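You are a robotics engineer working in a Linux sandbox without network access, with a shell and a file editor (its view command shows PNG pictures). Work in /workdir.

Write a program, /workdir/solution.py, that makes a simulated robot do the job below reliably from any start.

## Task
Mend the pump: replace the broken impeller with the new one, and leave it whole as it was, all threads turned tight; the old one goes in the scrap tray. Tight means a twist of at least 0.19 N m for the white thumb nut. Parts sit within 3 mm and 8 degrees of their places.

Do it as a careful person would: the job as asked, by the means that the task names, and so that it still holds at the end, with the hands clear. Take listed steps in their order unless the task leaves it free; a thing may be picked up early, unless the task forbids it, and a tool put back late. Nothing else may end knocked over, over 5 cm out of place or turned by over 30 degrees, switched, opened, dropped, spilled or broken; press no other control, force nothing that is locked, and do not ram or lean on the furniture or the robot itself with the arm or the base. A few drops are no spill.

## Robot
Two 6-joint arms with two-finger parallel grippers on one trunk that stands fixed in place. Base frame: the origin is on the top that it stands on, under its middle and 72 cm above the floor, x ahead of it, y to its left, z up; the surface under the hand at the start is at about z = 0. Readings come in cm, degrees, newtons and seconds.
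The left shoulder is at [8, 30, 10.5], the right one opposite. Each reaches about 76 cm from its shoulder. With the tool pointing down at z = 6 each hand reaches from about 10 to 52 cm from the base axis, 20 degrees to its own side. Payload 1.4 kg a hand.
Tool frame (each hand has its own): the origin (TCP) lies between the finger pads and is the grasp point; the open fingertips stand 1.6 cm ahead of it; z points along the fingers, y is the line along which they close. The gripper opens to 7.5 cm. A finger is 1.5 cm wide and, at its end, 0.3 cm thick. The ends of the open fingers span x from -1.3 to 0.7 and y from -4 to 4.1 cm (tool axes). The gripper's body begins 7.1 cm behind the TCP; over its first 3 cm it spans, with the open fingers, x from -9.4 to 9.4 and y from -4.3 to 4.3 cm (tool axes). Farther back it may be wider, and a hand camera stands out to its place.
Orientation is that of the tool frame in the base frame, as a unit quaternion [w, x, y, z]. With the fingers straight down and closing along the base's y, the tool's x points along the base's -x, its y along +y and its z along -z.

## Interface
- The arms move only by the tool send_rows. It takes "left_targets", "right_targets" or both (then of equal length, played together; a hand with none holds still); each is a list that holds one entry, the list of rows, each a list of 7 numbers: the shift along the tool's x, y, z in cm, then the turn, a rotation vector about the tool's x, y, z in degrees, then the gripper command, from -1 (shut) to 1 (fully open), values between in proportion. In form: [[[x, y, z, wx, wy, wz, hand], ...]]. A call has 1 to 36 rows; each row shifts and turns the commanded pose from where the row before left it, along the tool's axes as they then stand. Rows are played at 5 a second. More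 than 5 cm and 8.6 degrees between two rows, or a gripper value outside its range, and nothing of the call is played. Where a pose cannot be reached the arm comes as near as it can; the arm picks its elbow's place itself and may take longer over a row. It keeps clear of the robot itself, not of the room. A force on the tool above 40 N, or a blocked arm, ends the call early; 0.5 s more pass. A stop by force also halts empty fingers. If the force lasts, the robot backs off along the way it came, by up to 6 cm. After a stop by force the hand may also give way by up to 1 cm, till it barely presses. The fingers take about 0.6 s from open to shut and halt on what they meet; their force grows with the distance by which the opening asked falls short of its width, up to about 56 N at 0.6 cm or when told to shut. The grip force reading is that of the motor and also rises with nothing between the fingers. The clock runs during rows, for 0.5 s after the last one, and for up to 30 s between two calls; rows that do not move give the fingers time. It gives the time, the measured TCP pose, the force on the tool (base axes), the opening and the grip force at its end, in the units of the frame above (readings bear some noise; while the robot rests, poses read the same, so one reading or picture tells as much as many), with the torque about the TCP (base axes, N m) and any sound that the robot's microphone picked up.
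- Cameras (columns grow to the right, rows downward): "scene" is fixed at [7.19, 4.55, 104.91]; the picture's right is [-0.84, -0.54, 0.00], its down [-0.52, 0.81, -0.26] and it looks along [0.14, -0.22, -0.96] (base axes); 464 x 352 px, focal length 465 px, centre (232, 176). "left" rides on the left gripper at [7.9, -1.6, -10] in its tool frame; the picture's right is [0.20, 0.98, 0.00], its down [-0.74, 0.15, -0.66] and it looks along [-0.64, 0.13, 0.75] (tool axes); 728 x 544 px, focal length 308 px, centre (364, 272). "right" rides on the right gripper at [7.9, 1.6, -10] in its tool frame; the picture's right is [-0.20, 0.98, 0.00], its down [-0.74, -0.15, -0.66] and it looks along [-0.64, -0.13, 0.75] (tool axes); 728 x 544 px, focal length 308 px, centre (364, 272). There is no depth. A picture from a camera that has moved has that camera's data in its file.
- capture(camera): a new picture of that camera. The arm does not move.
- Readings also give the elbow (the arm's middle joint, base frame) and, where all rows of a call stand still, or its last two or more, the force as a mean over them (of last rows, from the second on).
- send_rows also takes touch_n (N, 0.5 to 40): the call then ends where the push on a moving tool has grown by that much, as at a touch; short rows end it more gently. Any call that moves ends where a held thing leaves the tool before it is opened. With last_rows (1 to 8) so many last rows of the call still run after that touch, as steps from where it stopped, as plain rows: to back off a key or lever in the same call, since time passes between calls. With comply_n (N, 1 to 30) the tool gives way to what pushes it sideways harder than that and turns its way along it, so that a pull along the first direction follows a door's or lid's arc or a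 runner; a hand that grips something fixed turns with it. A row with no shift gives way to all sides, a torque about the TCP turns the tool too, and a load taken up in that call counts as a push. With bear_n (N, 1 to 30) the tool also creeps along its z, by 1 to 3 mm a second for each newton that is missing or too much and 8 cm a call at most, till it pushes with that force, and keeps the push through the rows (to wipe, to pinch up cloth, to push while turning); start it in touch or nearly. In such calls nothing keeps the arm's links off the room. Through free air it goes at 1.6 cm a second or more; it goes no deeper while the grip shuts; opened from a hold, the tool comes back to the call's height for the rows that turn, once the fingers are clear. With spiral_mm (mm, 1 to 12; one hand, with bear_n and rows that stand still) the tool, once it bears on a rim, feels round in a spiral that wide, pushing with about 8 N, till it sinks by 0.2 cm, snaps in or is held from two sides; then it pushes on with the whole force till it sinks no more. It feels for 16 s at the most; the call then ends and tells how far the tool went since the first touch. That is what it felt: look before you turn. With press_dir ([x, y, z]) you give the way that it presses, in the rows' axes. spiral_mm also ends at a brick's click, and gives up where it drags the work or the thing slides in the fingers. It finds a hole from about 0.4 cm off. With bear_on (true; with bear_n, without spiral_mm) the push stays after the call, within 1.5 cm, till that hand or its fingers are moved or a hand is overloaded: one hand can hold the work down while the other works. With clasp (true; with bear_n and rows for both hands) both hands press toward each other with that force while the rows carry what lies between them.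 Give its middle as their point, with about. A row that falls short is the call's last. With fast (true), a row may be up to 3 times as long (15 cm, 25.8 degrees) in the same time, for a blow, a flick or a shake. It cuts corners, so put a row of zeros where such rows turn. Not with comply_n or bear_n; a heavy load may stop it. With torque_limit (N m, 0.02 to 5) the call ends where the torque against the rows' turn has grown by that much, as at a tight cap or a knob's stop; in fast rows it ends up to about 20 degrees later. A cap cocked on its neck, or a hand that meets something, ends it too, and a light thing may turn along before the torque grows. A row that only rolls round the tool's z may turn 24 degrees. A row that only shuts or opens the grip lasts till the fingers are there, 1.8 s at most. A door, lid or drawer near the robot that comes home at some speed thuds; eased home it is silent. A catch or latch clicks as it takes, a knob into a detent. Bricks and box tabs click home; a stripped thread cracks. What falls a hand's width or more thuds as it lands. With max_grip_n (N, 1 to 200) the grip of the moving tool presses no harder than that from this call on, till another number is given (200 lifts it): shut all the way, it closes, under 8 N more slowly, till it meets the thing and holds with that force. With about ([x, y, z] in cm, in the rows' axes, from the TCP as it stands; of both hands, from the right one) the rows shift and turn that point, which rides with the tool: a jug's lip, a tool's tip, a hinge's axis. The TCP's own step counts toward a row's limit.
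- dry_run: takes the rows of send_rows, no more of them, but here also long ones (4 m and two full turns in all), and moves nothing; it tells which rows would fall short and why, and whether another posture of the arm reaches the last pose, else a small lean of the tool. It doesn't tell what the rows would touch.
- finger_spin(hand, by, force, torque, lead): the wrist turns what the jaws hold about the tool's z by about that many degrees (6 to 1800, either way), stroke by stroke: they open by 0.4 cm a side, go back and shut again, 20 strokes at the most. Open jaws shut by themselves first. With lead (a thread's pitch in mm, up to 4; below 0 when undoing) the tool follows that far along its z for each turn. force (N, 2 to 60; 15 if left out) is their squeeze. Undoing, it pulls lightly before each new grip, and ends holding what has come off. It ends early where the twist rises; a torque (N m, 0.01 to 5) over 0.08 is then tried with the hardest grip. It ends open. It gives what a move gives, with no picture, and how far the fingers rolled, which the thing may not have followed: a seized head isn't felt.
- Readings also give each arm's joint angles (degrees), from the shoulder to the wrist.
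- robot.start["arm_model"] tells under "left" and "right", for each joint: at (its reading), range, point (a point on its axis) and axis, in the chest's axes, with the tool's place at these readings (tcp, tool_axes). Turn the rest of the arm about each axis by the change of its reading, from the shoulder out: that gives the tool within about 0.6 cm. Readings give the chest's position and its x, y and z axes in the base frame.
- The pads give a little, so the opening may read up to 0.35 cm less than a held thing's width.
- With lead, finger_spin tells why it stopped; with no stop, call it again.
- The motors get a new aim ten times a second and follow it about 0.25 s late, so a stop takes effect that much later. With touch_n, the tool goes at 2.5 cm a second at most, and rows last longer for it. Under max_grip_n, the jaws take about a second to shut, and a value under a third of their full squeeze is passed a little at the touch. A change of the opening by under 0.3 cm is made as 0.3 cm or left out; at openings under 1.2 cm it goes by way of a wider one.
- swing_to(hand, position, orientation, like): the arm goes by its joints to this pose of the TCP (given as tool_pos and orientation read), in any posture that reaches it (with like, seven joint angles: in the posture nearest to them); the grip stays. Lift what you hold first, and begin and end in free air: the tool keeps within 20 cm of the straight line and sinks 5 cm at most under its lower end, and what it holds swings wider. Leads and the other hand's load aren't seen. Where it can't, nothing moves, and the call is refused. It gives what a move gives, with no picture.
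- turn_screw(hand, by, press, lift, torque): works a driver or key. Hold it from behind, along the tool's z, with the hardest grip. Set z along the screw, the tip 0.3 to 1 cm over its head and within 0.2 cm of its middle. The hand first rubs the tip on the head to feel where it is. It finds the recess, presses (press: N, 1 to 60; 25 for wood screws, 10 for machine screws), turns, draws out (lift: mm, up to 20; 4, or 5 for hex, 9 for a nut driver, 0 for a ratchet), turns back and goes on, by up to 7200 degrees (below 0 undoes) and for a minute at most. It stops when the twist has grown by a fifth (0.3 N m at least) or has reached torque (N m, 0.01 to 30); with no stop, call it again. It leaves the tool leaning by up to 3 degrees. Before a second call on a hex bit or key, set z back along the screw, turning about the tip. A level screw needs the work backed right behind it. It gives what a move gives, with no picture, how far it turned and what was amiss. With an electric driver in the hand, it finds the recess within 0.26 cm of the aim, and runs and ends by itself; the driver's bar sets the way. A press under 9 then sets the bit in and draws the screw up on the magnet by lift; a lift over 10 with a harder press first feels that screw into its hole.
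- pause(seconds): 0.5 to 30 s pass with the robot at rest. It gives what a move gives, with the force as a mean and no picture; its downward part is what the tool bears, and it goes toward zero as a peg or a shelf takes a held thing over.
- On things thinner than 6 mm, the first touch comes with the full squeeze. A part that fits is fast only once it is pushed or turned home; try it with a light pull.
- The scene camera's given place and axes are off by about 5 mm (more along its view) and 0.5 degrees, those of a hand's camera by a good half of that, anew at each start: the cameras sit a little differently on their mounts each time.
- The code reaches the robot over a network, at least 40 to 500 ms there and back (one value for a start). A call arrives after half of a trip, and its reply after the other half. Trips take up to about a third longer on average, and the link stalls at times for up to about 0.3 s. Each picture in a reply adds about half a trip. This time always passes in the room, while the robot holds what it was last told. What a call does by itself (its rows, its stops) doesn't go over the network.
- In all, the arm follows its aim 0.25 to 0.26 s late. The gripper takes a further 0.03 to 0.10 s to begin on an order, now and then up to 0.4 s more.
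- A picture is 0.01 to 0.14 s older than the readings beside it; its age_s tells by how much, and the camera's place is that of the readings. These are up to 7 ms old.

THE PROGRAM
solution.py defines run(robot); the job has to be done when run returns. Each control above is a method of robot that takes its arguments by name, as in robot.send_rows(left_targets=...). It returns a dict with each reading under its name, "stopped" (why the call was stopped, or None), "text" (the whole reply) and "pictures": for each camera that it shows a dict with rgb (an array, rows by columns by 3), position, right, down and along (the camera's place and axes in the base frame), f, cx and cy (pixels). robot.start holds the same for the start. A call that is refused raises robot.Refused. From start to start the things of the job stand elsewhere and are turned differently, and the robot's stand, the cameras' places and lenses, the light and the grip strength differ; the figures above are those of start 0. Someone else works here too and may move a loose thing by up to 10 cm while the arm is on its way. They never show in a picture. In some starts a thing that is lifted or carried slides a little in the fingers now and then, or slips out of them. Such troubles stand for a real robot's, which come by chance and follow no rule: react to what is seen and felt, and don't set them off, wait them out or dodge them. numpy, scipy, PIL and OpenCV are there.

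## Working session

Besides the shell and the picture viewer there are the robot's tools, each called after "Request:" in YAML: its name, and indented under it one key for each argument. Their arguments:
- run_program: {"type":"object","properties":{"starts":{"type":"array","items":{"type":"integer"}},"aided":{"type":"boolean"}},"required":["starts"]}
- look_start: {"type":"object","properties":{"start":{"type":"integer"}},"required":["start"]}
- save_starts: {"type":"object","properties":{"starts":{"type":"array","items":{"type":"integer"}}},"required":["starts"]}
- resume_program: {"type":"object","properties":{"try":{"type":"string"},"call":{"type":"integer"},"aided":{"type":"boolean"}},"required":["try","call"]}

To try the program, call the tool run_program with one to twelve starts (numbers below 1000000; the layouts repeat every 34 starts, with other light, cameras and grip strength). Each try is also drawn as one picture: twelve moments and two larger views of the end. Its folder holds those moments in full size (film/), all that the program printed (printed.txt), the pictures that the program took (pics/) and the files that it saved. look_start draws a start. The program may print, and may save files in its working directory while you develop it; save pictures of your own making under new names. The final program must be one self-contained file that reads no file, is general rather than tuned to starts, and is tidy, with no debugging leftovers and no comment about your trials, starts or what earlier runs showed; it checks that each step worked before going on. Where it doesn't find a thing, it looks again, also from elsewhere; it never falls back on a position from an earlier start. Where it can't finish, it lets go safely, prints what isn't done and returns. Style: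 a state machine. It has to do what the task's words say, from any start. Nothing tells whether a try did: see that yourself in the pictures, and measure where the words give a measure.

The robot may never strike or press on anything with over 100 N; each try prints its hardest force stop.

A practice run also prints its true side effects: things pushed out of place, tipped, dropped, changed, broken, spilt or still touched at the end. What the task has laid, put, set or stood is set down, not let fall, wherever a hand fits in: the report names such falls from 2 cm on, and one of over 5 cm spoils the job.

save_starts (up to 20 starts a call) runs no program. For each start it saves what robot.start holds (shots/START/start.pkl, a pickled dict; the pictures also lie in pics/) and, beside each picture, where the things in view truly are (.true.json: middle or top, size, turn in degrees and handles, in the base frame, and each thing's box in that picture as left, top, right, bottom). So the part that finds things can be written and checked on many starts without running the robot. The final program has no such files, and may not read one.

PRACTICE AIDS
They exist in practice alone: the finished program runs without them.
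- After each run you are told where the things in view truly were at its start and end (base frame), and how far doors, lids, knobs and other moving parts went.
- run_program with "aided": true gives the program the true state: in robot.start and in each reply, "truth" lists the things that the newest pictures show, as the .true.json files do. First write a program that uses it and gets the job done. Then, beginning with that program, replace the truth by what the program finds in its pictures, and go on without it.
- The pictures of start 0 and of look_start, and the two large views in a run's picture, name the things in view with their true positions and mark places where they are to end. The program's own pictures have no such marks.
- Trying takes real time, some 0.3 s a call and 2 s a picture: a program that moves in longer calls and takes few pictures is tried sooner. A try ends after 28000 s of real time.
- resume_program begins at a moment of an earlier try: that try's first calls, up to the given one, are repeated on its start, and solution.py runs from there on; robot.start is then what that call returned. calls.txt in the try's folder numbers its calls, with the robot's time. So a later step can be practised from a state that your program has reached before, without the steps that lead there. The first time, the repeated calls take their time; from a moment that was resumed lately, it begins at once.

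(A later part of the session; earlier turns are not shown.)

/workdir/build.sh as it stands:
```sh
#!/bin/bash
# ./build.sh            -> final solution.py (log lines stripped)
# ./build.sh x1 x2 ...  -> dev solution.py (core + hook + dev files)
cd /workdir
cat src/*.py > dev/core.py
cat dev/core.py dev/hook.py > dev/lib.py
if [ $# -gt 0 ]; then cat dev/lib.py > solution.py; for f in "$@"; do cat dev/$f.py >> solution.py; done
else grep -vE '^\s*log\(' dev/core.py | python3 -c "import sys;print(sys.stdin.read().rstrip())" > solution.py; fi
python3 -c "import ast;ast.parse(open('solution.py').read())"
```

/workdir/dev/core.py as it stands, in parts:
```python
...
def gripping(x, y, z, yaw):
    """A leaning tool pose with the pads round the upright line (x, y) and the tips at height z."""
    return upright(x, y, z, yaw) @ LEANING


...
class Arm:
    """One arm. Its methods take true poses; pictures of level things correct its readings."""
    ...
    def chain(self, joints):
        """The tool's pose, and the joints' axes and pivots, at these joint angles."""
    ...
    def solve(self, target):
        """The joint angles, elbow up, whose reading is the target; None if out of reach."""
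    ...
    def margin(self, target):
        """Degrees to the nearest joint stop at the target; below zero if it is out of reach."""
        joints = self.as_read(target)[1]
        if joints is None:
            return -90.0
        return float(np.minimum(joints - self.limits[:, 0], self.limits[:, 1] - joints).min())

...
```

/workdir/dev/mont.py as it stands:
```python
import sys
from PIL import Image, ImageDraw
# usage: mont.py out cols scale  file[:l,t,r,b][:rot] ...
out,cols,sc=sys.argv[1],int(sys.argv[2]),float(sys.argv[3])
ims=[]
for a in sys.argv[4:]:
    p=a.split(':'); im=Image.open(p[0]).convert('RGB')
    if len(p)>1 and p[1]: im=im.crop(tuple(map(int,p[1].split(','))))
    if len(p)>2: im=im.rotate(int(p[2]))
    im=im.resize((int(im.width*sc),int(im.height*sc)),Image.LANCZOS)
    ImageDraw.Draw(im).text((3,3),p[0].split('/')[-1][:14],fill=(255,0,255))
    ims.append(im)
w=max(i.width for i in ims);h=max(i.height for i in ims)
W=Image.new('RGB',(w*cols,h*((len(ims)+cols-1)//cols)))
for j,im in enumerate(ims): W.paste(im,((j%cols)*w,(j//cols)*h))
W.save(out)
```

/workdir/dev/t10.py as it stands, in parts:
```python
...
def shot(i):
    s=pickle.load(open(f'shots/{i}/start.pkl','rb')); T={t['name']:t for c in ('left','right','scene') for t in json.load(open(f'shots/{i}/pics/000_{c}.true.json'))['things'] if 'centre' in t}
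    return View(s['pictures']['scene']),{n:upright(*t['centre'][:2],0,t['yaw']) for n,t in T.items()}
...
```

```bash
cd /workdir; cat src/g_job.py dev/hook.py dev/xa.py dev/one.py dev/res.py dev/t10.py dev/t15.py
```

```text
# ---------------------------------------------------------------- the job, as a state machine

class Job:
    """Each state is a method that does one step, checks it and gives the next state."""

    TRIES = 4

    def __init__(self, robot):
        self.robot, self.bench = robot, Bench()
        self.workers = [Worker(Arm(robot, side), self.bench) for side in ("right", "left")]
        self.main, self.helper = self.workers
        self.tight = set()
        self.scrapped = False
        self.state = self.survey
        self.failures = 0

    def run(self):
        while self.state:
            log("STATE", self)
            try:
                self.state, self.failures = self.state(), 0
            except (Trouble, self.robot.Refused) as trouble:
                print(f"{self.state.__name__}: {trouble}")
                self.failures += 1
                if self.failures >= self.TRIES:
                    self.give_up()
                    return
                self.recover(trouble)

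    # ---- getting ready

    def survey(self):
        """Find the things on the table, moving the arms where they hide one."""
        bench = self.bench
        for azimuth in (None, 30, -30, 0):
            if azimuth is not None:
                for worker in self.workers:
                    worker.stand_by(azimuth, 24)
            for camera in ("scene",) if azimuth in (None, 30) else ("scene", "left", "right"):
                view = View(self.robot.capture(camera=camera)["pictures"][camera])
                if bench.pump is None:
                    bench.find_pump(view)
                if bench.leaflet is None:
                    bench.find_leaflet(view)
                for tray in (bench.scrap, bench.spares):
                    if tray.place is None:
                        tray.find(view)
                if all(found is not None for found in (bench.pump, bench.leaflet, bench.scrap.place, bench.spares.place)):
                    return self.get_ready
        raise Trouble("the pump, the leaflet or a tray is not to be seen")

    def get_ready(self):
        """Give the pump to the nearer arm, calibrate that on it and plan where the parts will lie."""
        bench = self.bench
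        self.main, self.helper = sorted(self.workers, key=lambda w: norm(bench.pump[:2, 3] - w.arm.base))
        self.helper.stand_by(30, 22)
        self.main.check_camera()
        seen = self.main.calibrate("pump", bench.pump_outline(), bench.pump, 13.6)
        shift = (*(seen - bench.pump)[:2, 3], 0)
        bench.pump, bench.leaflet = seen, shifted(bench.leaflet, shift)
        for tray in (bench.scrap, bench.spares):
            tray.place = shifted(tray.place, shift)
        bench.new.place = bench.spares.place @ pose((0, 0, Tray.FLOOR))
        if self.main.yaw_at(bench.new.place[:2, 3], bench.new, Tray.FLOOR) is None:
            bench.new.berth = self.main.free_spot(bench.new, self.helper)
        return self.fetch_spare

    def fetch_spare(self):
        """If the new impeller is beyond the main arm's reach, the other arm sets it nearer."""
        bench, new = self.bench, self.bench.new
        if new.berth is not None:
            self.main.park()
            self.wake_helper(bench.spares)
            self.helper.pick_up(new, for_pump=False)
            self.helper.set_down(new.berth)
            self.helper.park()
        if self.scrap_spot(self.main) is None:
            bench.old.berth = self.main.free_spot(bench.old, self.helper)
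        for part in (bench.cover, *bench.nuts, bench.cap):
            part.berth = self.main.free_spot(part)
            log("berth", part.berth)
        return self.take_off_nut

    def wake_helper(self, tray):
        if not self.helper.arm.sightings:
            self.helper.check_camera()
            tray.place = self.helper.calibrate(tray.name, tray.outline, tray.place, 8.0)
            if tray is self.bench.spares:
                self.bench.new.place = tray.place @ pose((0, 0, Tray.FLOOR))

    def scrap_spot(self, worker):
        """A spot in the scrap tray that this arm reaches, or None."""
        centre = self.bench.scrap.place[:2, 3]
        spots = (centre - polar(nearer, worker.outward(centre)) for nearer in (0, 2))
        return next((s for s in spots if worker.yaw_at(s, self.bench.old, Tray.FLOOR) is not None), None)

    # ---- taking the pump apart

    def take_off_nut(self):
        nut = next((nut for nut in self.bench.nuts if nut.fitted), None)
        if nut is None:
            return self.take_off_cover
        self.main.unscrew(nut)
        self.main.set_down(nut.berth)
        return self.take_off_nut

    def lay_aside(self, part):
        if part.fitted:
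            self.main.take_out(part)
            self.main.set_down(part.berth)

    def take_off_cover(self):
        self.lay_aside(self.bench.cover)
        return self.take_off_cap

    def take_off_cap(self):
        self.lay_aside(self.bench.cap)
        return self.scrap_old_impeller

    def scrap_old_impeller(self):
        bench, old, worker = self.bench, self.bench.old, self.main
        if old.berth is not None:
            self.lay_aside(old)
            self.main.park()
            self.wake_helper(bench.scrap)
            worker = self.helper
        if old.fitted:
            worker.take_out(old)
        else:
            worker.pick_up(old, for_pump=False)
        worker.set_down(self.scrap_spot(worker), Tray.FLOOR)
        if outside_box(bench.scrap.place, old.place[:3, 3], 4.5, 4.5) > 0:
            raise Trouble("the old impeller is not in the scrap tray")
        self.scrapped = True
        if worker is self.helper:
            worker.park()
        return self.fit_new_impeller

    # ---- putting it together

    def put_on(self, part, push):
        if not part.fitted:
            self.main.pick_up(part)
            self.main.fit_in(push)
        if self.main.stands_proud(part) > 0.25:
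            print(f"the {part.name} is not home")

    def fit_new_impeller(self):
        self.put_on(self.bench.new, 8)
        return self.fit_cap

    def fit_cap(self):
        self.put_on(self.bench.cap, 28)
        return self.fit_cover

    def fit_cover(self):
        self.put_on(self.bench.cover, 8)
        return self.screw_on_nut

    def screw_on_nut(self):
        nut = next((nut for nut in self.bench.nuts if nut not in self.tight), None)
        if nut is None:
            return self.stand_clear
        if nut.fitted:
            _, middle, high = self.main.swing(nut)
            self.main.reach_down_to(nut, 0.3, middle, high)
        else:
            self.main.pick_up(nut)
            self.main.start_thread()
        self.main.run_down(nut)
        self.main.tighten(nut)
        if self.main.stands_proud(nut) > 0.25:
            print(f"{nut.name} is not home")
        self.tight.add(nut)
        return self.screw_on_nut

    def stand_clear(self):
        self.main.park()
        print("The pump is mended.")

    # ---- when a step fails

    def recover(self, trouble):
        pass

    def give_up(self):
        print("Not done:", self.state.__name__)


def run(robot):
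    Job(robot).run()
import pickle as _pk
np.set_printoptions(suppress=True,precision=2,linewidth=220)
def f6(T): return '(%.2f %.2f %.2f | %.1f %.1f %.1f)'%(*T[:3,3],*(np.degrees([np.arctan2(-T[1,2],abs(T[2,2])),np.arctan2(T[0,2],abs(T[2,2]))])),yaw_of(T if T[2,2]>0 else T@FLIP))
_STD=('clock','left_','right_','chest','text','truth','pictures','stopped',"right joints","left joints")
def st(a,tag=''):
    r=a.reply; ex={k:v for k,v in r.items() if not k.startswith(_STD)}
    print(f"{tag} t={r['clock']} #{_N[0]} tool={f6(a.tool)} F={a.force} Tq={a.torque} gap={a.gap} gf={r[a.side+'_finger_force']} J={a.joints[[3,5]]} stop={r['stopped']} {ex or ''}")
_N=[0]; _LOG=[]
class Spy:
    def __init__(s,r): s._r=r; s.start=r.start; s.Refused=r.Refused; s.truth=r.start.get('truth')
    def __getattr__(s,n):
        f=getattr(s._r,n)
        def g(**k):
            _N[0]+=1; o=f(**k)
            if o.get('truth'): s.truth=o['truth']
            return o
        return g
def tr(robot,*names):
    print('   truth:','; '.join(f"{t['name']} {t['centre']} y{t['yaw']} t{t.get('tilt')}" for t in robot.truth if 'centre' in t and any(n in t['name'] for n in names)))
def draw(v,items,sc=2):
    im=cv2.resize(v.rgb,None,fx=sc,fy=sc,interpolation=cv2.INTER_CUBIC)
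    for o,T in items:
        i,_,u,n=v.trace(o,T)
        for p in u: cv2.circle(im,(int(round((p[0]+.5)*sc-.5)),int(round((p[1]+.5)*sc-.5))),1,(255,0,255),-1)
    return im
def keep(v,tag,**k):
    _pk.dump(dict(picture=dict(rgb=v.rgb,f=v.f,cx=v.centre[0]+.5,cy=v.centre[1]+.5),camera=v.camera,tool=v.tool,gap=v.gap,**k),open(f'v{_N[0]:03d}_{tag}.pkl','wb'))
    cv2.imwrite(f'v{_N[0]:03d}_{tag}.png',v.rgb[...,::-1])
def loadv(f):
    d=_pk.load(open(f,'rb')); return View(d['picture'],d['camera'],d['tool'],d['gap']),d
def save(n,im): cv2.imwrite(n,im[...,::-1])
_SPY=[None]
def _spy(): return _SPY[0]
Spy.__reduce_ex__=lambda s,p:(_spy,())
def tshort(names=None,near=None):
    T=_SPY[0].truth or []
    return ' '.join(f"{t['name'].split()[-1] if 'impeller' not in t['name'] else t['name'][:3]}{t['centre']}y{t['yaw']:.0f}t{t.get('tilt')}".replace(', ',',') for t in T if 'centre' in t and 'leaflet' not in t['name'] and (near is None or norm(np.array(t['centre'][:2])-near[:2])<3.0))
KEEP=[True]
def log(tag,x=None,fit=None,shape=None):
    if isinstance(x,View):
        print(f"  #{_N[0]} see {tag} {fit.score:.2f} n={fit.count} {f6(fit.place)} | {tshort(near=fit.place[:3,3])}" if fit else f"  #{_N[0]} pic {tag}")
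        if KEEP[0]: keep(x,tag.replace(' ','_'),P=fit.place if fit else None)
    elif isinstance(x,Arm):
        r=x.reply; G=x.tool@inv(LEANING); C=x.aim@inv(LEANING)
        ex={k:v for k,v in r.items() if not k.startswith(_STD)}
        print(f"  #{_N[0]} t={r['clock']} {tag} {f6(G)} lag={C[:3,3]-G[:3,3]} F={x.force} Tz={x.torque[2]} gap={x.gap} {(r['stopped'] or '')[:70]} {ex or ''} | {tshort(near=G[:3,3])}")
    elif type(x).__name__=='Job':
        print(f"== {x.state.__name__} #{_N[0]} t={x.main.arm.reply['clock']}"); checkpoint(x,x.state.__name__,False)
    else: print(f"  #{_N[0]} {tag}",'' if x is None else x)
def checkpoint(obj,tag,say=True):
    import sys,types
    m=sys.modules['sol']=types.ModuleType('sol')
    for n,o in list(globals().items()):
        if isinstance(o,(type,types.FunctionType)) and o.__module__ in('<run_path>','sol'): o.__module__='sol'; setattr(m,n,o)
    _pk.dump((obj,_N[0]),open(f'state_{_N[0]:03d}_{tag}.pk','wb'))
def restore(robot,blob):
    import base64,zlib,io
    class U(_pk.Unpickler):
        def find_class(s,m,n): return globals()[n] if m=='sol' else super().find_class(m,n)
    obj,_N[0]=U(io.BytesIO(zlib.decompress(base64.b64decode(blob)))).load(); return obj
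import sys as _sys
def run(robot):
    _out=_sys.stdout; f=open('log.txt','w')
    class Tee:
        def write(s,t): f.write(t); f.flush(); s.buf+=t; *L,s.buf=s.buf.split('\n'); [_out.write(l[:200]+'\n') for l in L if not l.startswith(('  ','=='))]
        def flush(s): pass
    t=_sys.stdout=Tee(); t.buf=''
    robot=_SPY[0]=Spy(robot)
    job=restore(robot,BLOB) if 'BLOB' in globals() else Job(robot)
    if 'BLOB' in globals():
        fresh=Bench()
        for p,q in zip(job.bench.parts,fresh.parts):
            for k,v in vars(q).items():
                if k not in ('fitted','berth','place','held'): setattr(p,k,v)
    if 'TRIES' in globals(): Job.TRIES=TRIES
    try: job.run()
    finally: _sys.stdout=_out
TRIES=1
import sys,base64,zlib
open('/workdir/dev/blob.py','w').write("BLOB=%r\n"%base64.b64encode(zlib.compress(open(sys.argv[1],'rb').read())))
from pfit import *
import pickle,json
def shot(i):
    s=pickle.load(open(f'shots/{i}/start.pkl','rb')); T={t['name']:t for c in ('left','right','scene') for t in json.load(open(f'shots/{i}/pics/000_{c}.true.json'))['things'] if 'centre' in t}
    return View(s['pictures']['scene']),{n:upright(*t['centre'][:2],0,t['yaw']) for n,t in T.items()}
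if __name__=='__main__':
  S=[shot(i) for i in (2,8,17,26,3,30,0,11,7)]
  def leaf(x0,x1,z0,z1,w):
    s=Outline(10.).line('bottom',(x0,-w,z0),(x0,w,z0),60).line('top',(x1,-w,z1),(x1,w,z1),40)
    for y in (-w,w): s.line('side',(x0,y,z0),(x1,y,z1),40)
    return s
  it=[(v,T['pump leaflet']@upright(0,0,0,90)@upright(-9.65,0,0)) for v,T in S]
  ims=[draw(v,[(leaf(0,14,0.2,26.5,21),T)],2)[:520,:900] for v,T in it[:4]]
  save('/tmp/m.png',np.vstack([np.hstack(ims[:2]),np.hstack(ims[2:])]))
from t10 import *
P={17:(30.5,122.5),119:(32.8,99.5),51:(34,110),60:(76.8,193),128:(47.3,142),26:(10.5,134),68:(37.5,298.5),204:(73,335)}
for g in ((26,60,128),(17,51,119),(68,204)):
    A=np.zeros((3,3)); b=np.zeros(3)
    for i in g:
        v,T=shot(i); d=v.ray(np.array(P[i])-.5); d/=norm(d); M=np.eye(3)-np.outer(d,d); A+=M; b+=M@v.eye
    X=np.linalg.solve(A,b); print(g,X,'leaf',T['pump leaflet'][:2,3],'blue',T['blue spares tray'][:2,3],'pump',T['drain pump body'][:2,3],'scrap',T['scrap tray'][:2,3])
    for i in g:
        v,T=shot(i); print('   ',i,v.eye,[v.on_plane(np.array(P[i])-.5,z) for z in (38,42)])
v,T=shot(17); print('green corner',v.on_plane(np.array([98,60.5]),0),'shelf far',v.on_plane(np.array([62,0]),40))
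v,T=shot(26); print('green corner',v.on_plane(np.array([66.5,54]),0),'shelf far',v.on_plane(np.array([10,5]),40))
for i in range(34):
    v,T=shot(i); L=T['pump leaflet'][:2,3]; print(i,L,T['blue spares tray'][:2,3]-L,T['drain pump body'][:2,3]-L,T['scrap tray'][:2,3]-L,end='\n' if i%2 else '   |  ')
```

```bash
cd /workdir; ls runs | tail -20; ls runs/015_start2 | head -20; for s in 3 18 7 2; do echo == $s; tail -5 runs/015_start$s/log.txt | cut -c1-400; done; ls shots/0 shots/0/pics
```

```text
006_start3
007_start3
008_start3
009_start3
009_start6
010_start0
010_start3
010_start8
011_start3
012_start3
012_start5
012_start8
013_start3
013_start5
013_start8
014_start3
015_start18
015_start2
015_start3
015_start7
calls.txt
film
film.png
log.txt
pics
printed.txt
solution.py
state_000_survey.pk
state_001_get_ready.pk
state_010_fetch_spare.pk
state_010_take_off_nut.pk
state_042_take_off_nut.pk
state_078_take_off_nut.pk
state_124_take_off_cover.pk
state_124_take_off_nut.pk
state_140_take_off_cap.pk
state_156_scrap_old_impeller.pk
v006_first.pkl
v006_first.png
v008_first.pkl
== 3
  #1 scrap tray (np.float32(0.91), 0.84, '(22.73 -28.78 0.00 | 0.1 -0.0 14.2)')
  #1 spares tray (np.float32(0.83), 0.89, '(23.86 24.37 -0.05 | 0.0 0.1 -0.9)')
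== get_ready #1 t=0.0
get_ready: the left arm was stopped: stopped in row 5 (left hand): the arm was blocked (forearm on something outside); the commanded pose is now the measured one
Not done: get_ready
== 18
  #1 scrap tray (np.float32(0.84), 0.68, '(24.21 -34.11 -0.03 | -0.0 0.0 15.5)')
  #1 spares tray (np.float32(0.82), 0.93, '(25.69 17.94 -0.10 | -0.0 0.0 89.9)')
== get_ready #1 t=0.0
get_ready: the left arm was stopped: stopped in row 5 (left hand): the arm was blocked; the commanded pose is now the measured one
Not done: get_ready
== 7
  #1 scene leaflet (0.67, '(47.24 -12.18 0.03 | -0.1 0.1 12.5)')
  #1 scrap tray (np.float32(0.19), 0.38, '(25.70 -38.00 -0.01 | -0.0 0.0 16.0)')
  #1 spares tray (np.float32(0.83), 1.0, '(23.86 13.50 -0.12 | -0.0 0.1 -1.7)')
survey: the left arm was stopped: stopped in row 5 (left hand): the arm was blocked; the commanded pose is now the measured one
Not done: survey
== 2
  #170 t=454.3 touch (29.93 0.61 1.80 | 0.3 -0.1 -70.9) lag=[0. 0. 0.] F=[ 0.  -0.4  0.2] Tz=-0.01 gap=1.62 stopped in row 13 (left hand): the force on the tool changed by as muc  | bro[29.5,0.8,1.5]y-89t0
  #172 see old impeller 0.85 n=95 (30.11 0.56 0.01 | 0.2 0.1 -85.1) | bro[29.5,0.8,1.5]y-89t0
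  #172    hues [array([ 0.41, -0.46], dtype=float32), array([ 0.23, -0.3 ], dtype=float32)]
scrap_old_impeller: the left arm was stopped: stopped in row 26 (left hand): the arm was blocked (forearm on something outside); the commanded pose is now the measured one
Not done: scrap_old_impeller
shots/0:
pics
start.pkl

shots/0/pics:
000_left.json
000_left.png
000_left.true.json
000_right.json
000_right.png
000_right.true.json
000_scene.json
000_scene.png
000_scene.true.json
```

```bash
cd /workdir; python3 dev/mont.py /tmp/m.png 3 1.3 $(for i in 0 3 17 26 60 7; do echo shots/$i/pics/000_scene.png:0,0,464,352; done)
```

```text
(no output)
```

View /tmp/m.png

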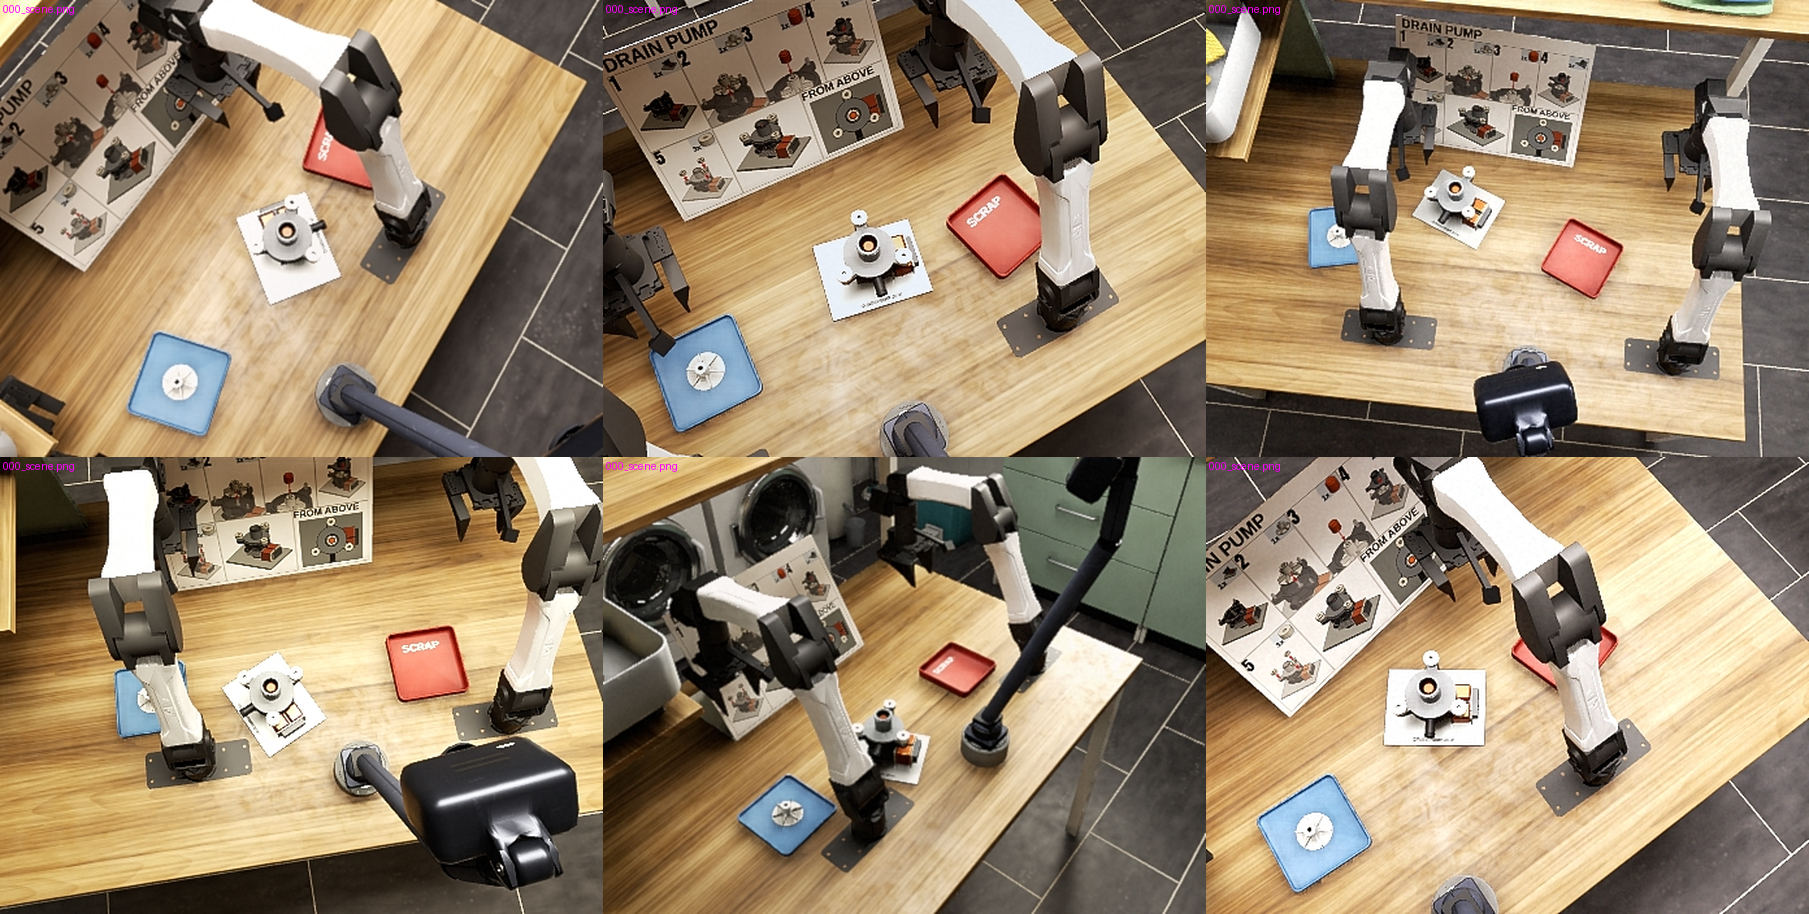

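```bash
cd /workdir; python3 dev/mont.py /tmp/m.png 4 3 shots/17/pics/000_scene.png:0,20,150,170 shots/51/pics/000_scene.png:0,20,150,170 shots/119/pics/000_scene.png:0,0,150,150 shots/26/pics/000_scene.png:0,20,150,170 shots/60/pics/000_scene.png:0,90,150,240 shots/128/pics/000_scene.png:0,40,150,190 shots/68/pics/000_scene.png:0,202,150,352 shots/204/pics/000_scene.png:0,202,150,352; for s in 2 3 18 7; do grep -n "stopped" runs/015_start$s/calls.txt | tail -2 | cut -c1-600; done; head -c 1500 runs/015_start3/calls.txt
```

```text
1 0.1 s capture
2 6.8 s send_rows
```

View /tmp/m.png

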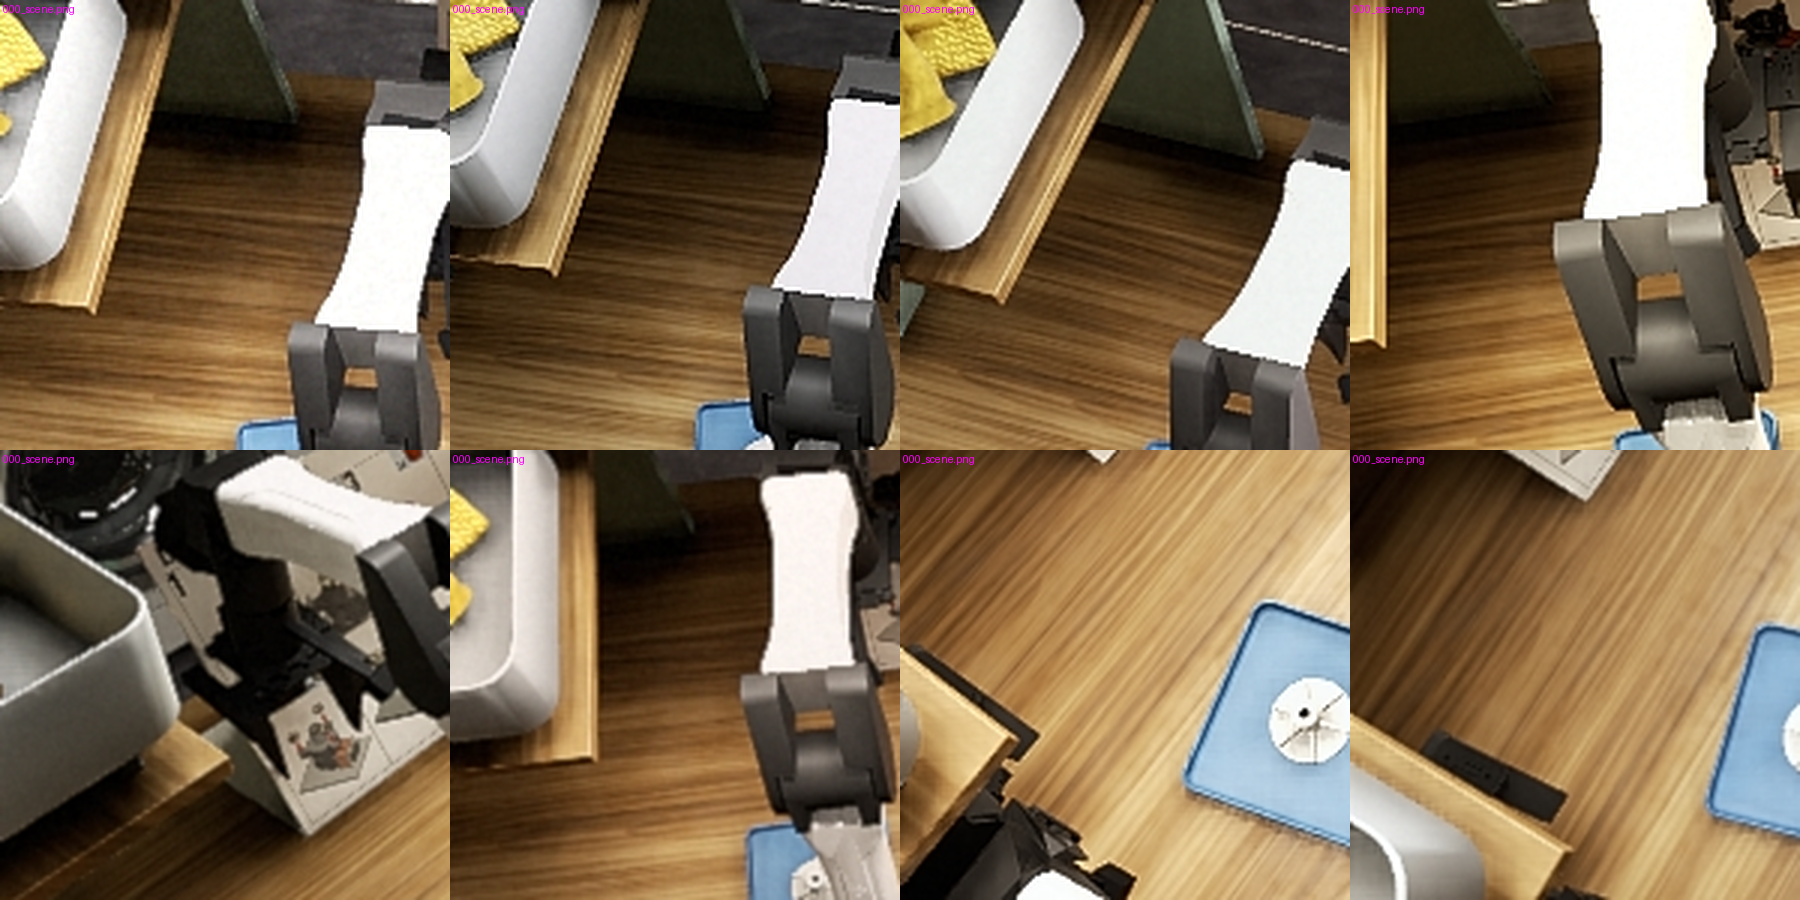

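```bash
cd /workdir; ./build.sh one xa; cat > dev/t16.py <<'E'
from t10 import *
class R: pass
def mk(i):
    r=R(); r.start=pickle.load(open(f'shots/{i}/start.pkl','rb')); return r
if __name__=='__main__':
  a=Arm(mk(0),'left'); print(a.limits.T)
  for i in (0,3,7,18,11,2):
    a=Arm(mk(i),'left'); v,T=shot(i); print(i,a.joints,'leaf',T['pump leaflet'][:2,3],'blue',T['blue spares tray'][:2,3]); print(a.chain(a.joints)[2].round(1).tolist(),a.read[:3,3])
  for r,z in ((16,2),(22,2),(22,13.5),(30,2),(30,13.5),(40,2),(40,13)):
    j=a.solve(gripping(6+r,30,z,0)); print(r,z,j,a.margin(gripping(6+r,30,z,0)),a.chain(j)[2][:,[0,2]].round(1).tolist())
  for i in range(34):
    v,T=shot(i); a=Arm(mk(i),'left'); L=T['pump leaflet'][:2,3]; B=T['blue spares tray'][:2,3];P=T['drain pump body'][:2,3];S=T['scrap tray'][:2,3]
    print(i,'L',L,'B',B,'P',P,'S',S,'mean',(L+B+P+S)/4,a.read[:3,3].round(0),a.joints[:4].round(0))
E
cd dev; PYTHONPATH=. python3 -c "import os;os.chdir('..');import sys;sys.path.insert(0,'dev');exec(open('dev/t16.py').read())"
```

```text
Traceback (most recent call last):
  File "<string>", line 1, in <module>
    import os;os.chdir('..');import sys;sys.path.insert(0,'dev');exec(open('dev/t16.py').read())
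                                                                 ~~~~^^^^^^^^^^^^^^^^^^^^^^^^^^^
  File "<string>", line 1, in <module>
    import os;os.chdir('..');import sys;sys.path.insert(0,'dev');exec(open('dev/t16.py').read())
    ^^^^^^^^^^^^^^^^^
  File "/workdir/dev/t10.py", line 1, in <module>
    from pfit import *
  File "/workdir/dev/pfit.py", line 2, in <module>
    from lib import *
  File "/workdir/dev/lib.py", line 1, in <module>
    import cv2
ModuleNotFoundError: No module named 'cv2'
```

```bash
cd /workdir; echo $PYTHONPATH; python3 dev/t16.py
```

```text
[[-148.  -88.    2.  -88.    2. -118.]
 [ 173.  118.  175.   88.  178.  118.]]
0 [  0.2 -22.8 143.    3.2  90.6   0.7] leaf [ 58.2 -14.3] blue [24.2 13.2]
[[6.0, 30.0, 6.4], [8.0, 30.0, 10.5], [-2.2, 30.0, 34.8], [22.0, 30.0, 27.7], [30.3, 29.9, 26.9], [31.1, 30.0, 21.7]] [39.6  29.99 10.8 ]
3 [11.5  3.7 99.6 76.2 89.4 10.9] leaf [58.4 -3.6] blue [23.9 23.7]
[[6.0, 30.0, 6.4], [8.0, 29.6, 10.5], [9.6, 29.3, 36.9], [34.3, 24.2, 37.0], [38.3, 23.4, 29.7], [34.4, 24.2, 26.1]] [30.1  24.06 12.98]
7 [  0.7 -50.  148.9  24.7  90.    0.8] leaf [ 56.5 -11.7] blue [23.8 13. ]
[[6.0, 30.0, 6.4], [8.0, 30.0, 10.5], [-12.2, 30.2, 27.5], [12.9, 29.9, 29.6], [21.3, 29.8, 28.8], [22.0, 29.8, 23.6]] [30.5  29.65 12.62]
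18 [  0.7 -50.  148.9  24.6  90.    0.8] leaf [57.5 -8. ] blue [24.6 17.9]
[[6.0, 30.0, 6.4], [8.0, 29.9, 10.5], [-12.2, 30.2, 27.5], [12.9, 29.9, 29.6], [21.3, 29.8, 28.8], [22.0, 29.8, 23.6]] [30.51 29.68 12.64]
11 [  0.6 -50.  149.   24.7  90.    0.9] leaf [ 57.  -15.4] blue [23.9 13. ]
[[6.0, 30.0, 6.4], [8.0, 30.0, 10.5], [-12.2, 30.2, 27.5], [12.9, 29.9, 29.6], [21.3, 29.9, 28.7], [22.0, 29.8, 23.5]] [30.47 29.66 12.59]
2 [ 0.2 24.8 73.1 81.7 89.5  0.6] leaf [57.6  4.4] blue [23.6 34. ]
[[6.0, 30.0, 6.4], [8.0, 30.0, 10.5], [19.1, 30.0, 34.5], [44.2, 29.9, 37.0], [48.2, 29.9, 29.7], [44.2, 29.8, 26.1]] [39.93 29.67 13.  ]
16 2 [  0.05 -29.43 145.63  48.8   90.02   0.05] 29.371384820855724 [[6.0, 6.4], [8.0, 10.5], [-5.0, 33.5], [19.6, 28.1], [25.4, 21.9], [22.5, 17.5]]
22 2 [  0.04 -13.65 136.13  42.52  90.02   0.03] 38.86891743788968 [[6.0, 6.4], [8.0, 10.5], [1.8, 36.2], [25.6, 28.1], [31.4, 21.9], [28.5, 17.5]]
22 13.5 [  0.04 -16.04 111.4   69.64  90.02   0.03] 18.35813652719372 [[6.0, 6.4], [8.0, 10.5], [0.7, 35.9], [25.6, 39.6], [31.4, 33.4], [28.5, 29.0]]
30 2 [  0.03   4.36 119.75  40.89  90.01   0.02] 47.11126364507826 [[6.0, 6.4], [8.0, 10.5], [10.0, 36.8], [33.6, 28.1], [39.4, 21.9], [36.5, 17.5]]
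30 13.5 [ 0.03  1.25 96.45 67.3  90.01  0.02] 20.696297819730162 [[6.0, 6.4], [8.0, 10.5], [8.6, 36.9], [33.6, 39.6], [39.4, 33.4], [36.5, 29.0]]
40 2 [ 0.02 25.19 93.1  46.71 90.01  0.02] 41.29368268422549 [[6.0, 6.4], [8.0, 10.5], [19.2, 34.4], [43.6, 28.1], [49.4, 21.9], [46.5, 17.5]]
40 13 [ 0.02 24.22 69.31 71.47 90.01  0.02] 16.525443676644542 [[6.0, 6.4], [8.0, 10.5], [18.8, 34.6], [43.6, 39.1], [49.4, 32.9], [46.5, 28.5]]
0 L [ 58.2 -14.3] B [24.2 13.2] P [ 21.7 -16. ] S [ 22.7 -38. ] mean [ 31.7  -13.78] [40. 30. 11.] [  0. -23. 143.   3.]
1 L [59.7 -2. ] B [24.4 23.9] P [18.2 -6.4] S [ 22.5 -31.7] mean [31.2  -4.05] [30. 24. 14.] [11.  4. 98. 78.]
2 L [57.6  4.4] B [23.6 34. ] P [14.9  2.3] S [ 25.  -21.9] mean [30.28  4.7 ] [40. 30. 13.] [ 0. 25. 73. 82.]
3 L [58.4 -3.6] B [23.9 23.7] P [26.7 -6.6] S [ 22.9 -29.5] mean [32.98 -4.  ] [30. 24. 13.] [ 12.   4. 100.  76.]
4 L [ 57.5 -15.8] B [25.8 14.2] P [ 23.1 -13.9] S [ 23.9 -41.5] mean [ 32.58 -14.25] [30. 30. 13.] [  1. -50. 149.  25.]
5 L [56.8 -3.5] B [25.6 22.2] P [17.7 -4.7] S [ 24.4 -29.5] mean [31.12 -3.88] [30. 24. 14.] [11.  4. 98. 78.]
6 L [59.7 -5.5] B [24.9 22. ] P [20.2 -4.4] S [ 22.8 -29.8] mean [31.9  -4.43] [30. 24. 13.] [ 11.   4. 100.  76.]
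7 L [ 56.5 -11.7] B [23.8 13. ] P [ 29.8 -14.3] S [ 25.5 -38.6] mean [ 33.9 -12.9] [30. 30. 13.] [  1. -50. 149.  25.]
8 L [59.7 16.6] B [25.7 44.4] P [24.1 19.6] S [23.9 -9.6] mean [33.35 17.75] [40. 30. 11.] [ 0. 24. 77. 78.]
9 L [58.3 -4.8] B [25.1 22.3] P [19.3 -3.6] S [ 25.1 -32.2] mean [31.95 -4.58] [30. 24. 14.] [12.  4. 96. 80.]
10 L [56.7 -4.2] B [24.  22.6] P [25.7 -7.7] S [ 23.2 -31.6] mean [32.4  -5.22] [30. 24. 13.] [ 11.   4. 100.  76.]
11 L [ 57.  -15.4] B [23.9 13. ] P [ 24.1 -13.2] S [ 22.2 -41.2] mean [ 31.8 -14.2] [30. 30. 13.] [  1. -50. 149.  25.]
12 L [ 56.5 -14.6] B [24.9 13.6] P [ 32.4 -14.6] S [ 25.  -41.9] mean [ 34.7  -14.38] [31. 30. 13.] [  0. -50. 148.  26.]
13 L [ 56.2 -12.2] B [25.7 13.4] P [ 27.  -11.5] S [ 23.9 -41.2] mean [ 33.2  -12.88] [30. 30. 13.] [  1. -50. 149.  24.]
14 L [57.8 -2.7] B [24.7 23. ] P [24.9 -6.7] S [ 23.5 -28.2] mean [32.73 -3.65] [30. 24. 13.] [ 12.   4. 100.  76.]
15 L [ 58.6 -15.3] B [26.  13.8] P [ 29.3 -15.1] S [ 22.1 -41.3] mean [ 34.   -14.47] [31. 30. 13.] [  1. -50. 148.  26.]
16 L [ 57.  -14.8] B [25.5 13.7] P [ 30.2 -11.6] S [ 22.6 -40.6] mean [ 33.83 -13.33] [30. 30. 13.] [  1. -50. 149.  25.]
17 L [59.4 13.9] B [25.7 44.4] P [35.1 18.8] S [25.8 -9.8] mean [36.5  16.82] [40. 30. 13.] [ 0. 25. 72. 82.]
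18 L [57.5 -8. ] B [24.6 17.9] P [32.5 -6.5] S [ 23.5 -34.9] mean [34.52 -7.88] [31. 30. 13.] [  1. -50. 149.  25.]
19 L [ 58.3 -11.9] B [24.4 14.2] P [ 22.6 -17.3] S [ 22.3 -40.5] mean [ 31.9  -13.88] [30. 30. 13.] [  1. -50. 149.  25.]
20 L [56.6 -8.6] B [23.9 18.1] P [20.9 -7.8] S [ 21.9 -34.4] mean [30.83 -8.17] [31. 30. 13.] [  0. -50. 149.  25.]
21 L [ 57.7 -13.9] B [23.8 13.9] P [ 21.3 -11.5] S [ 24.8 -42. ] mean [ 31.9  -13.38] [31. 30. 13.] [  1. -50. 147.  26.]
22 L [56.2 -0.7] B [26.1 27.1] P [18.1 -3.3] S [ 23.3 -23.6] mean [30.93 -0.12] [40. 30. 13.] [ 0. 25. 74. 81.]
23 L [56.  -7.1] B [26.1 19.2] P [22.1 -9.5] S [ 25.8 -33.6] mean [32.5  -7.75] [30. 30. 13.] [  1. -50. 148.  25.]
24 L [58.7 -5.4] B [25.8 24.1] P [30.6 -9.2] S [ 24.9 -29.6] mean [35.   -5.02] [30. 24. 13.] [ 12.   4. 100.  76.]
25 L [ 59.7 -13.1] B [24.1 13.9] P [ 27.3 -12.8] S [ 22.3 -40.5] mean [ 33.35 -13.12] [30. 30. 13.] [  1. -50. 149.  25.]
26 L [52.7 10.4] B [20.1 37.7] P [15.5 14.2] S [ 18.9 -16.9] mean [26.8  11.35] [40. 30. 13.] [ 0. 25. 73. 82.]
27 L [59.2 -4.9] B [26.2 24.4] P [26.1 -7.8] S [ 22.9 -31.5] mean [33.6  -4.95] [30. 24. 13.] [ 11.   4. 100.  76.]
28 L [59.6 -4.2] B [25.5 24.4] P [25. -5.] S [ 24.5 -29.4] mean [33.65 -3.55] [30. 24. 14.] [12.  4. 98. 78.]
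29 L [57.3 -5.1] B [23.4 23. ] P [21.5 -5.2] S [ 25.9 -29.1] mean [32.02 -4.1 ] [30. 24. 13.] [ 11.   4. 100.  76.]
30 L [57.4 14.1] B [23.7 43.4] P [30.4 18.2] S [24.4 -9.6] mean [33.98 16.53] [40. 30. 13.] [ 0. 25. 73. 82.]
31 L [58.4 -5.2] B [25.2 23.3] P [25.9 -4.2] S [ 24.1 -28.2] mean [33.4  -3.57] [30. 24. 13.] [ 11.   4. 100.  76.]
32 L [ 58.6 -13.4] B [25.3 14.6] P [18.7 -9.8] S [ 23.9 -41.1] mean [ 31.62 -12.43] [31. 30. 13.] [  1. -50. 149.  24.]
33 L [ 56.5 -13.6] B [23.3 13.3] P [ 35.8 -16.1] S [ 23.1 -39.4] mean [ 34.67 -13.95] [30. 30. 13.] [  1. -50. 149.  25.]
```

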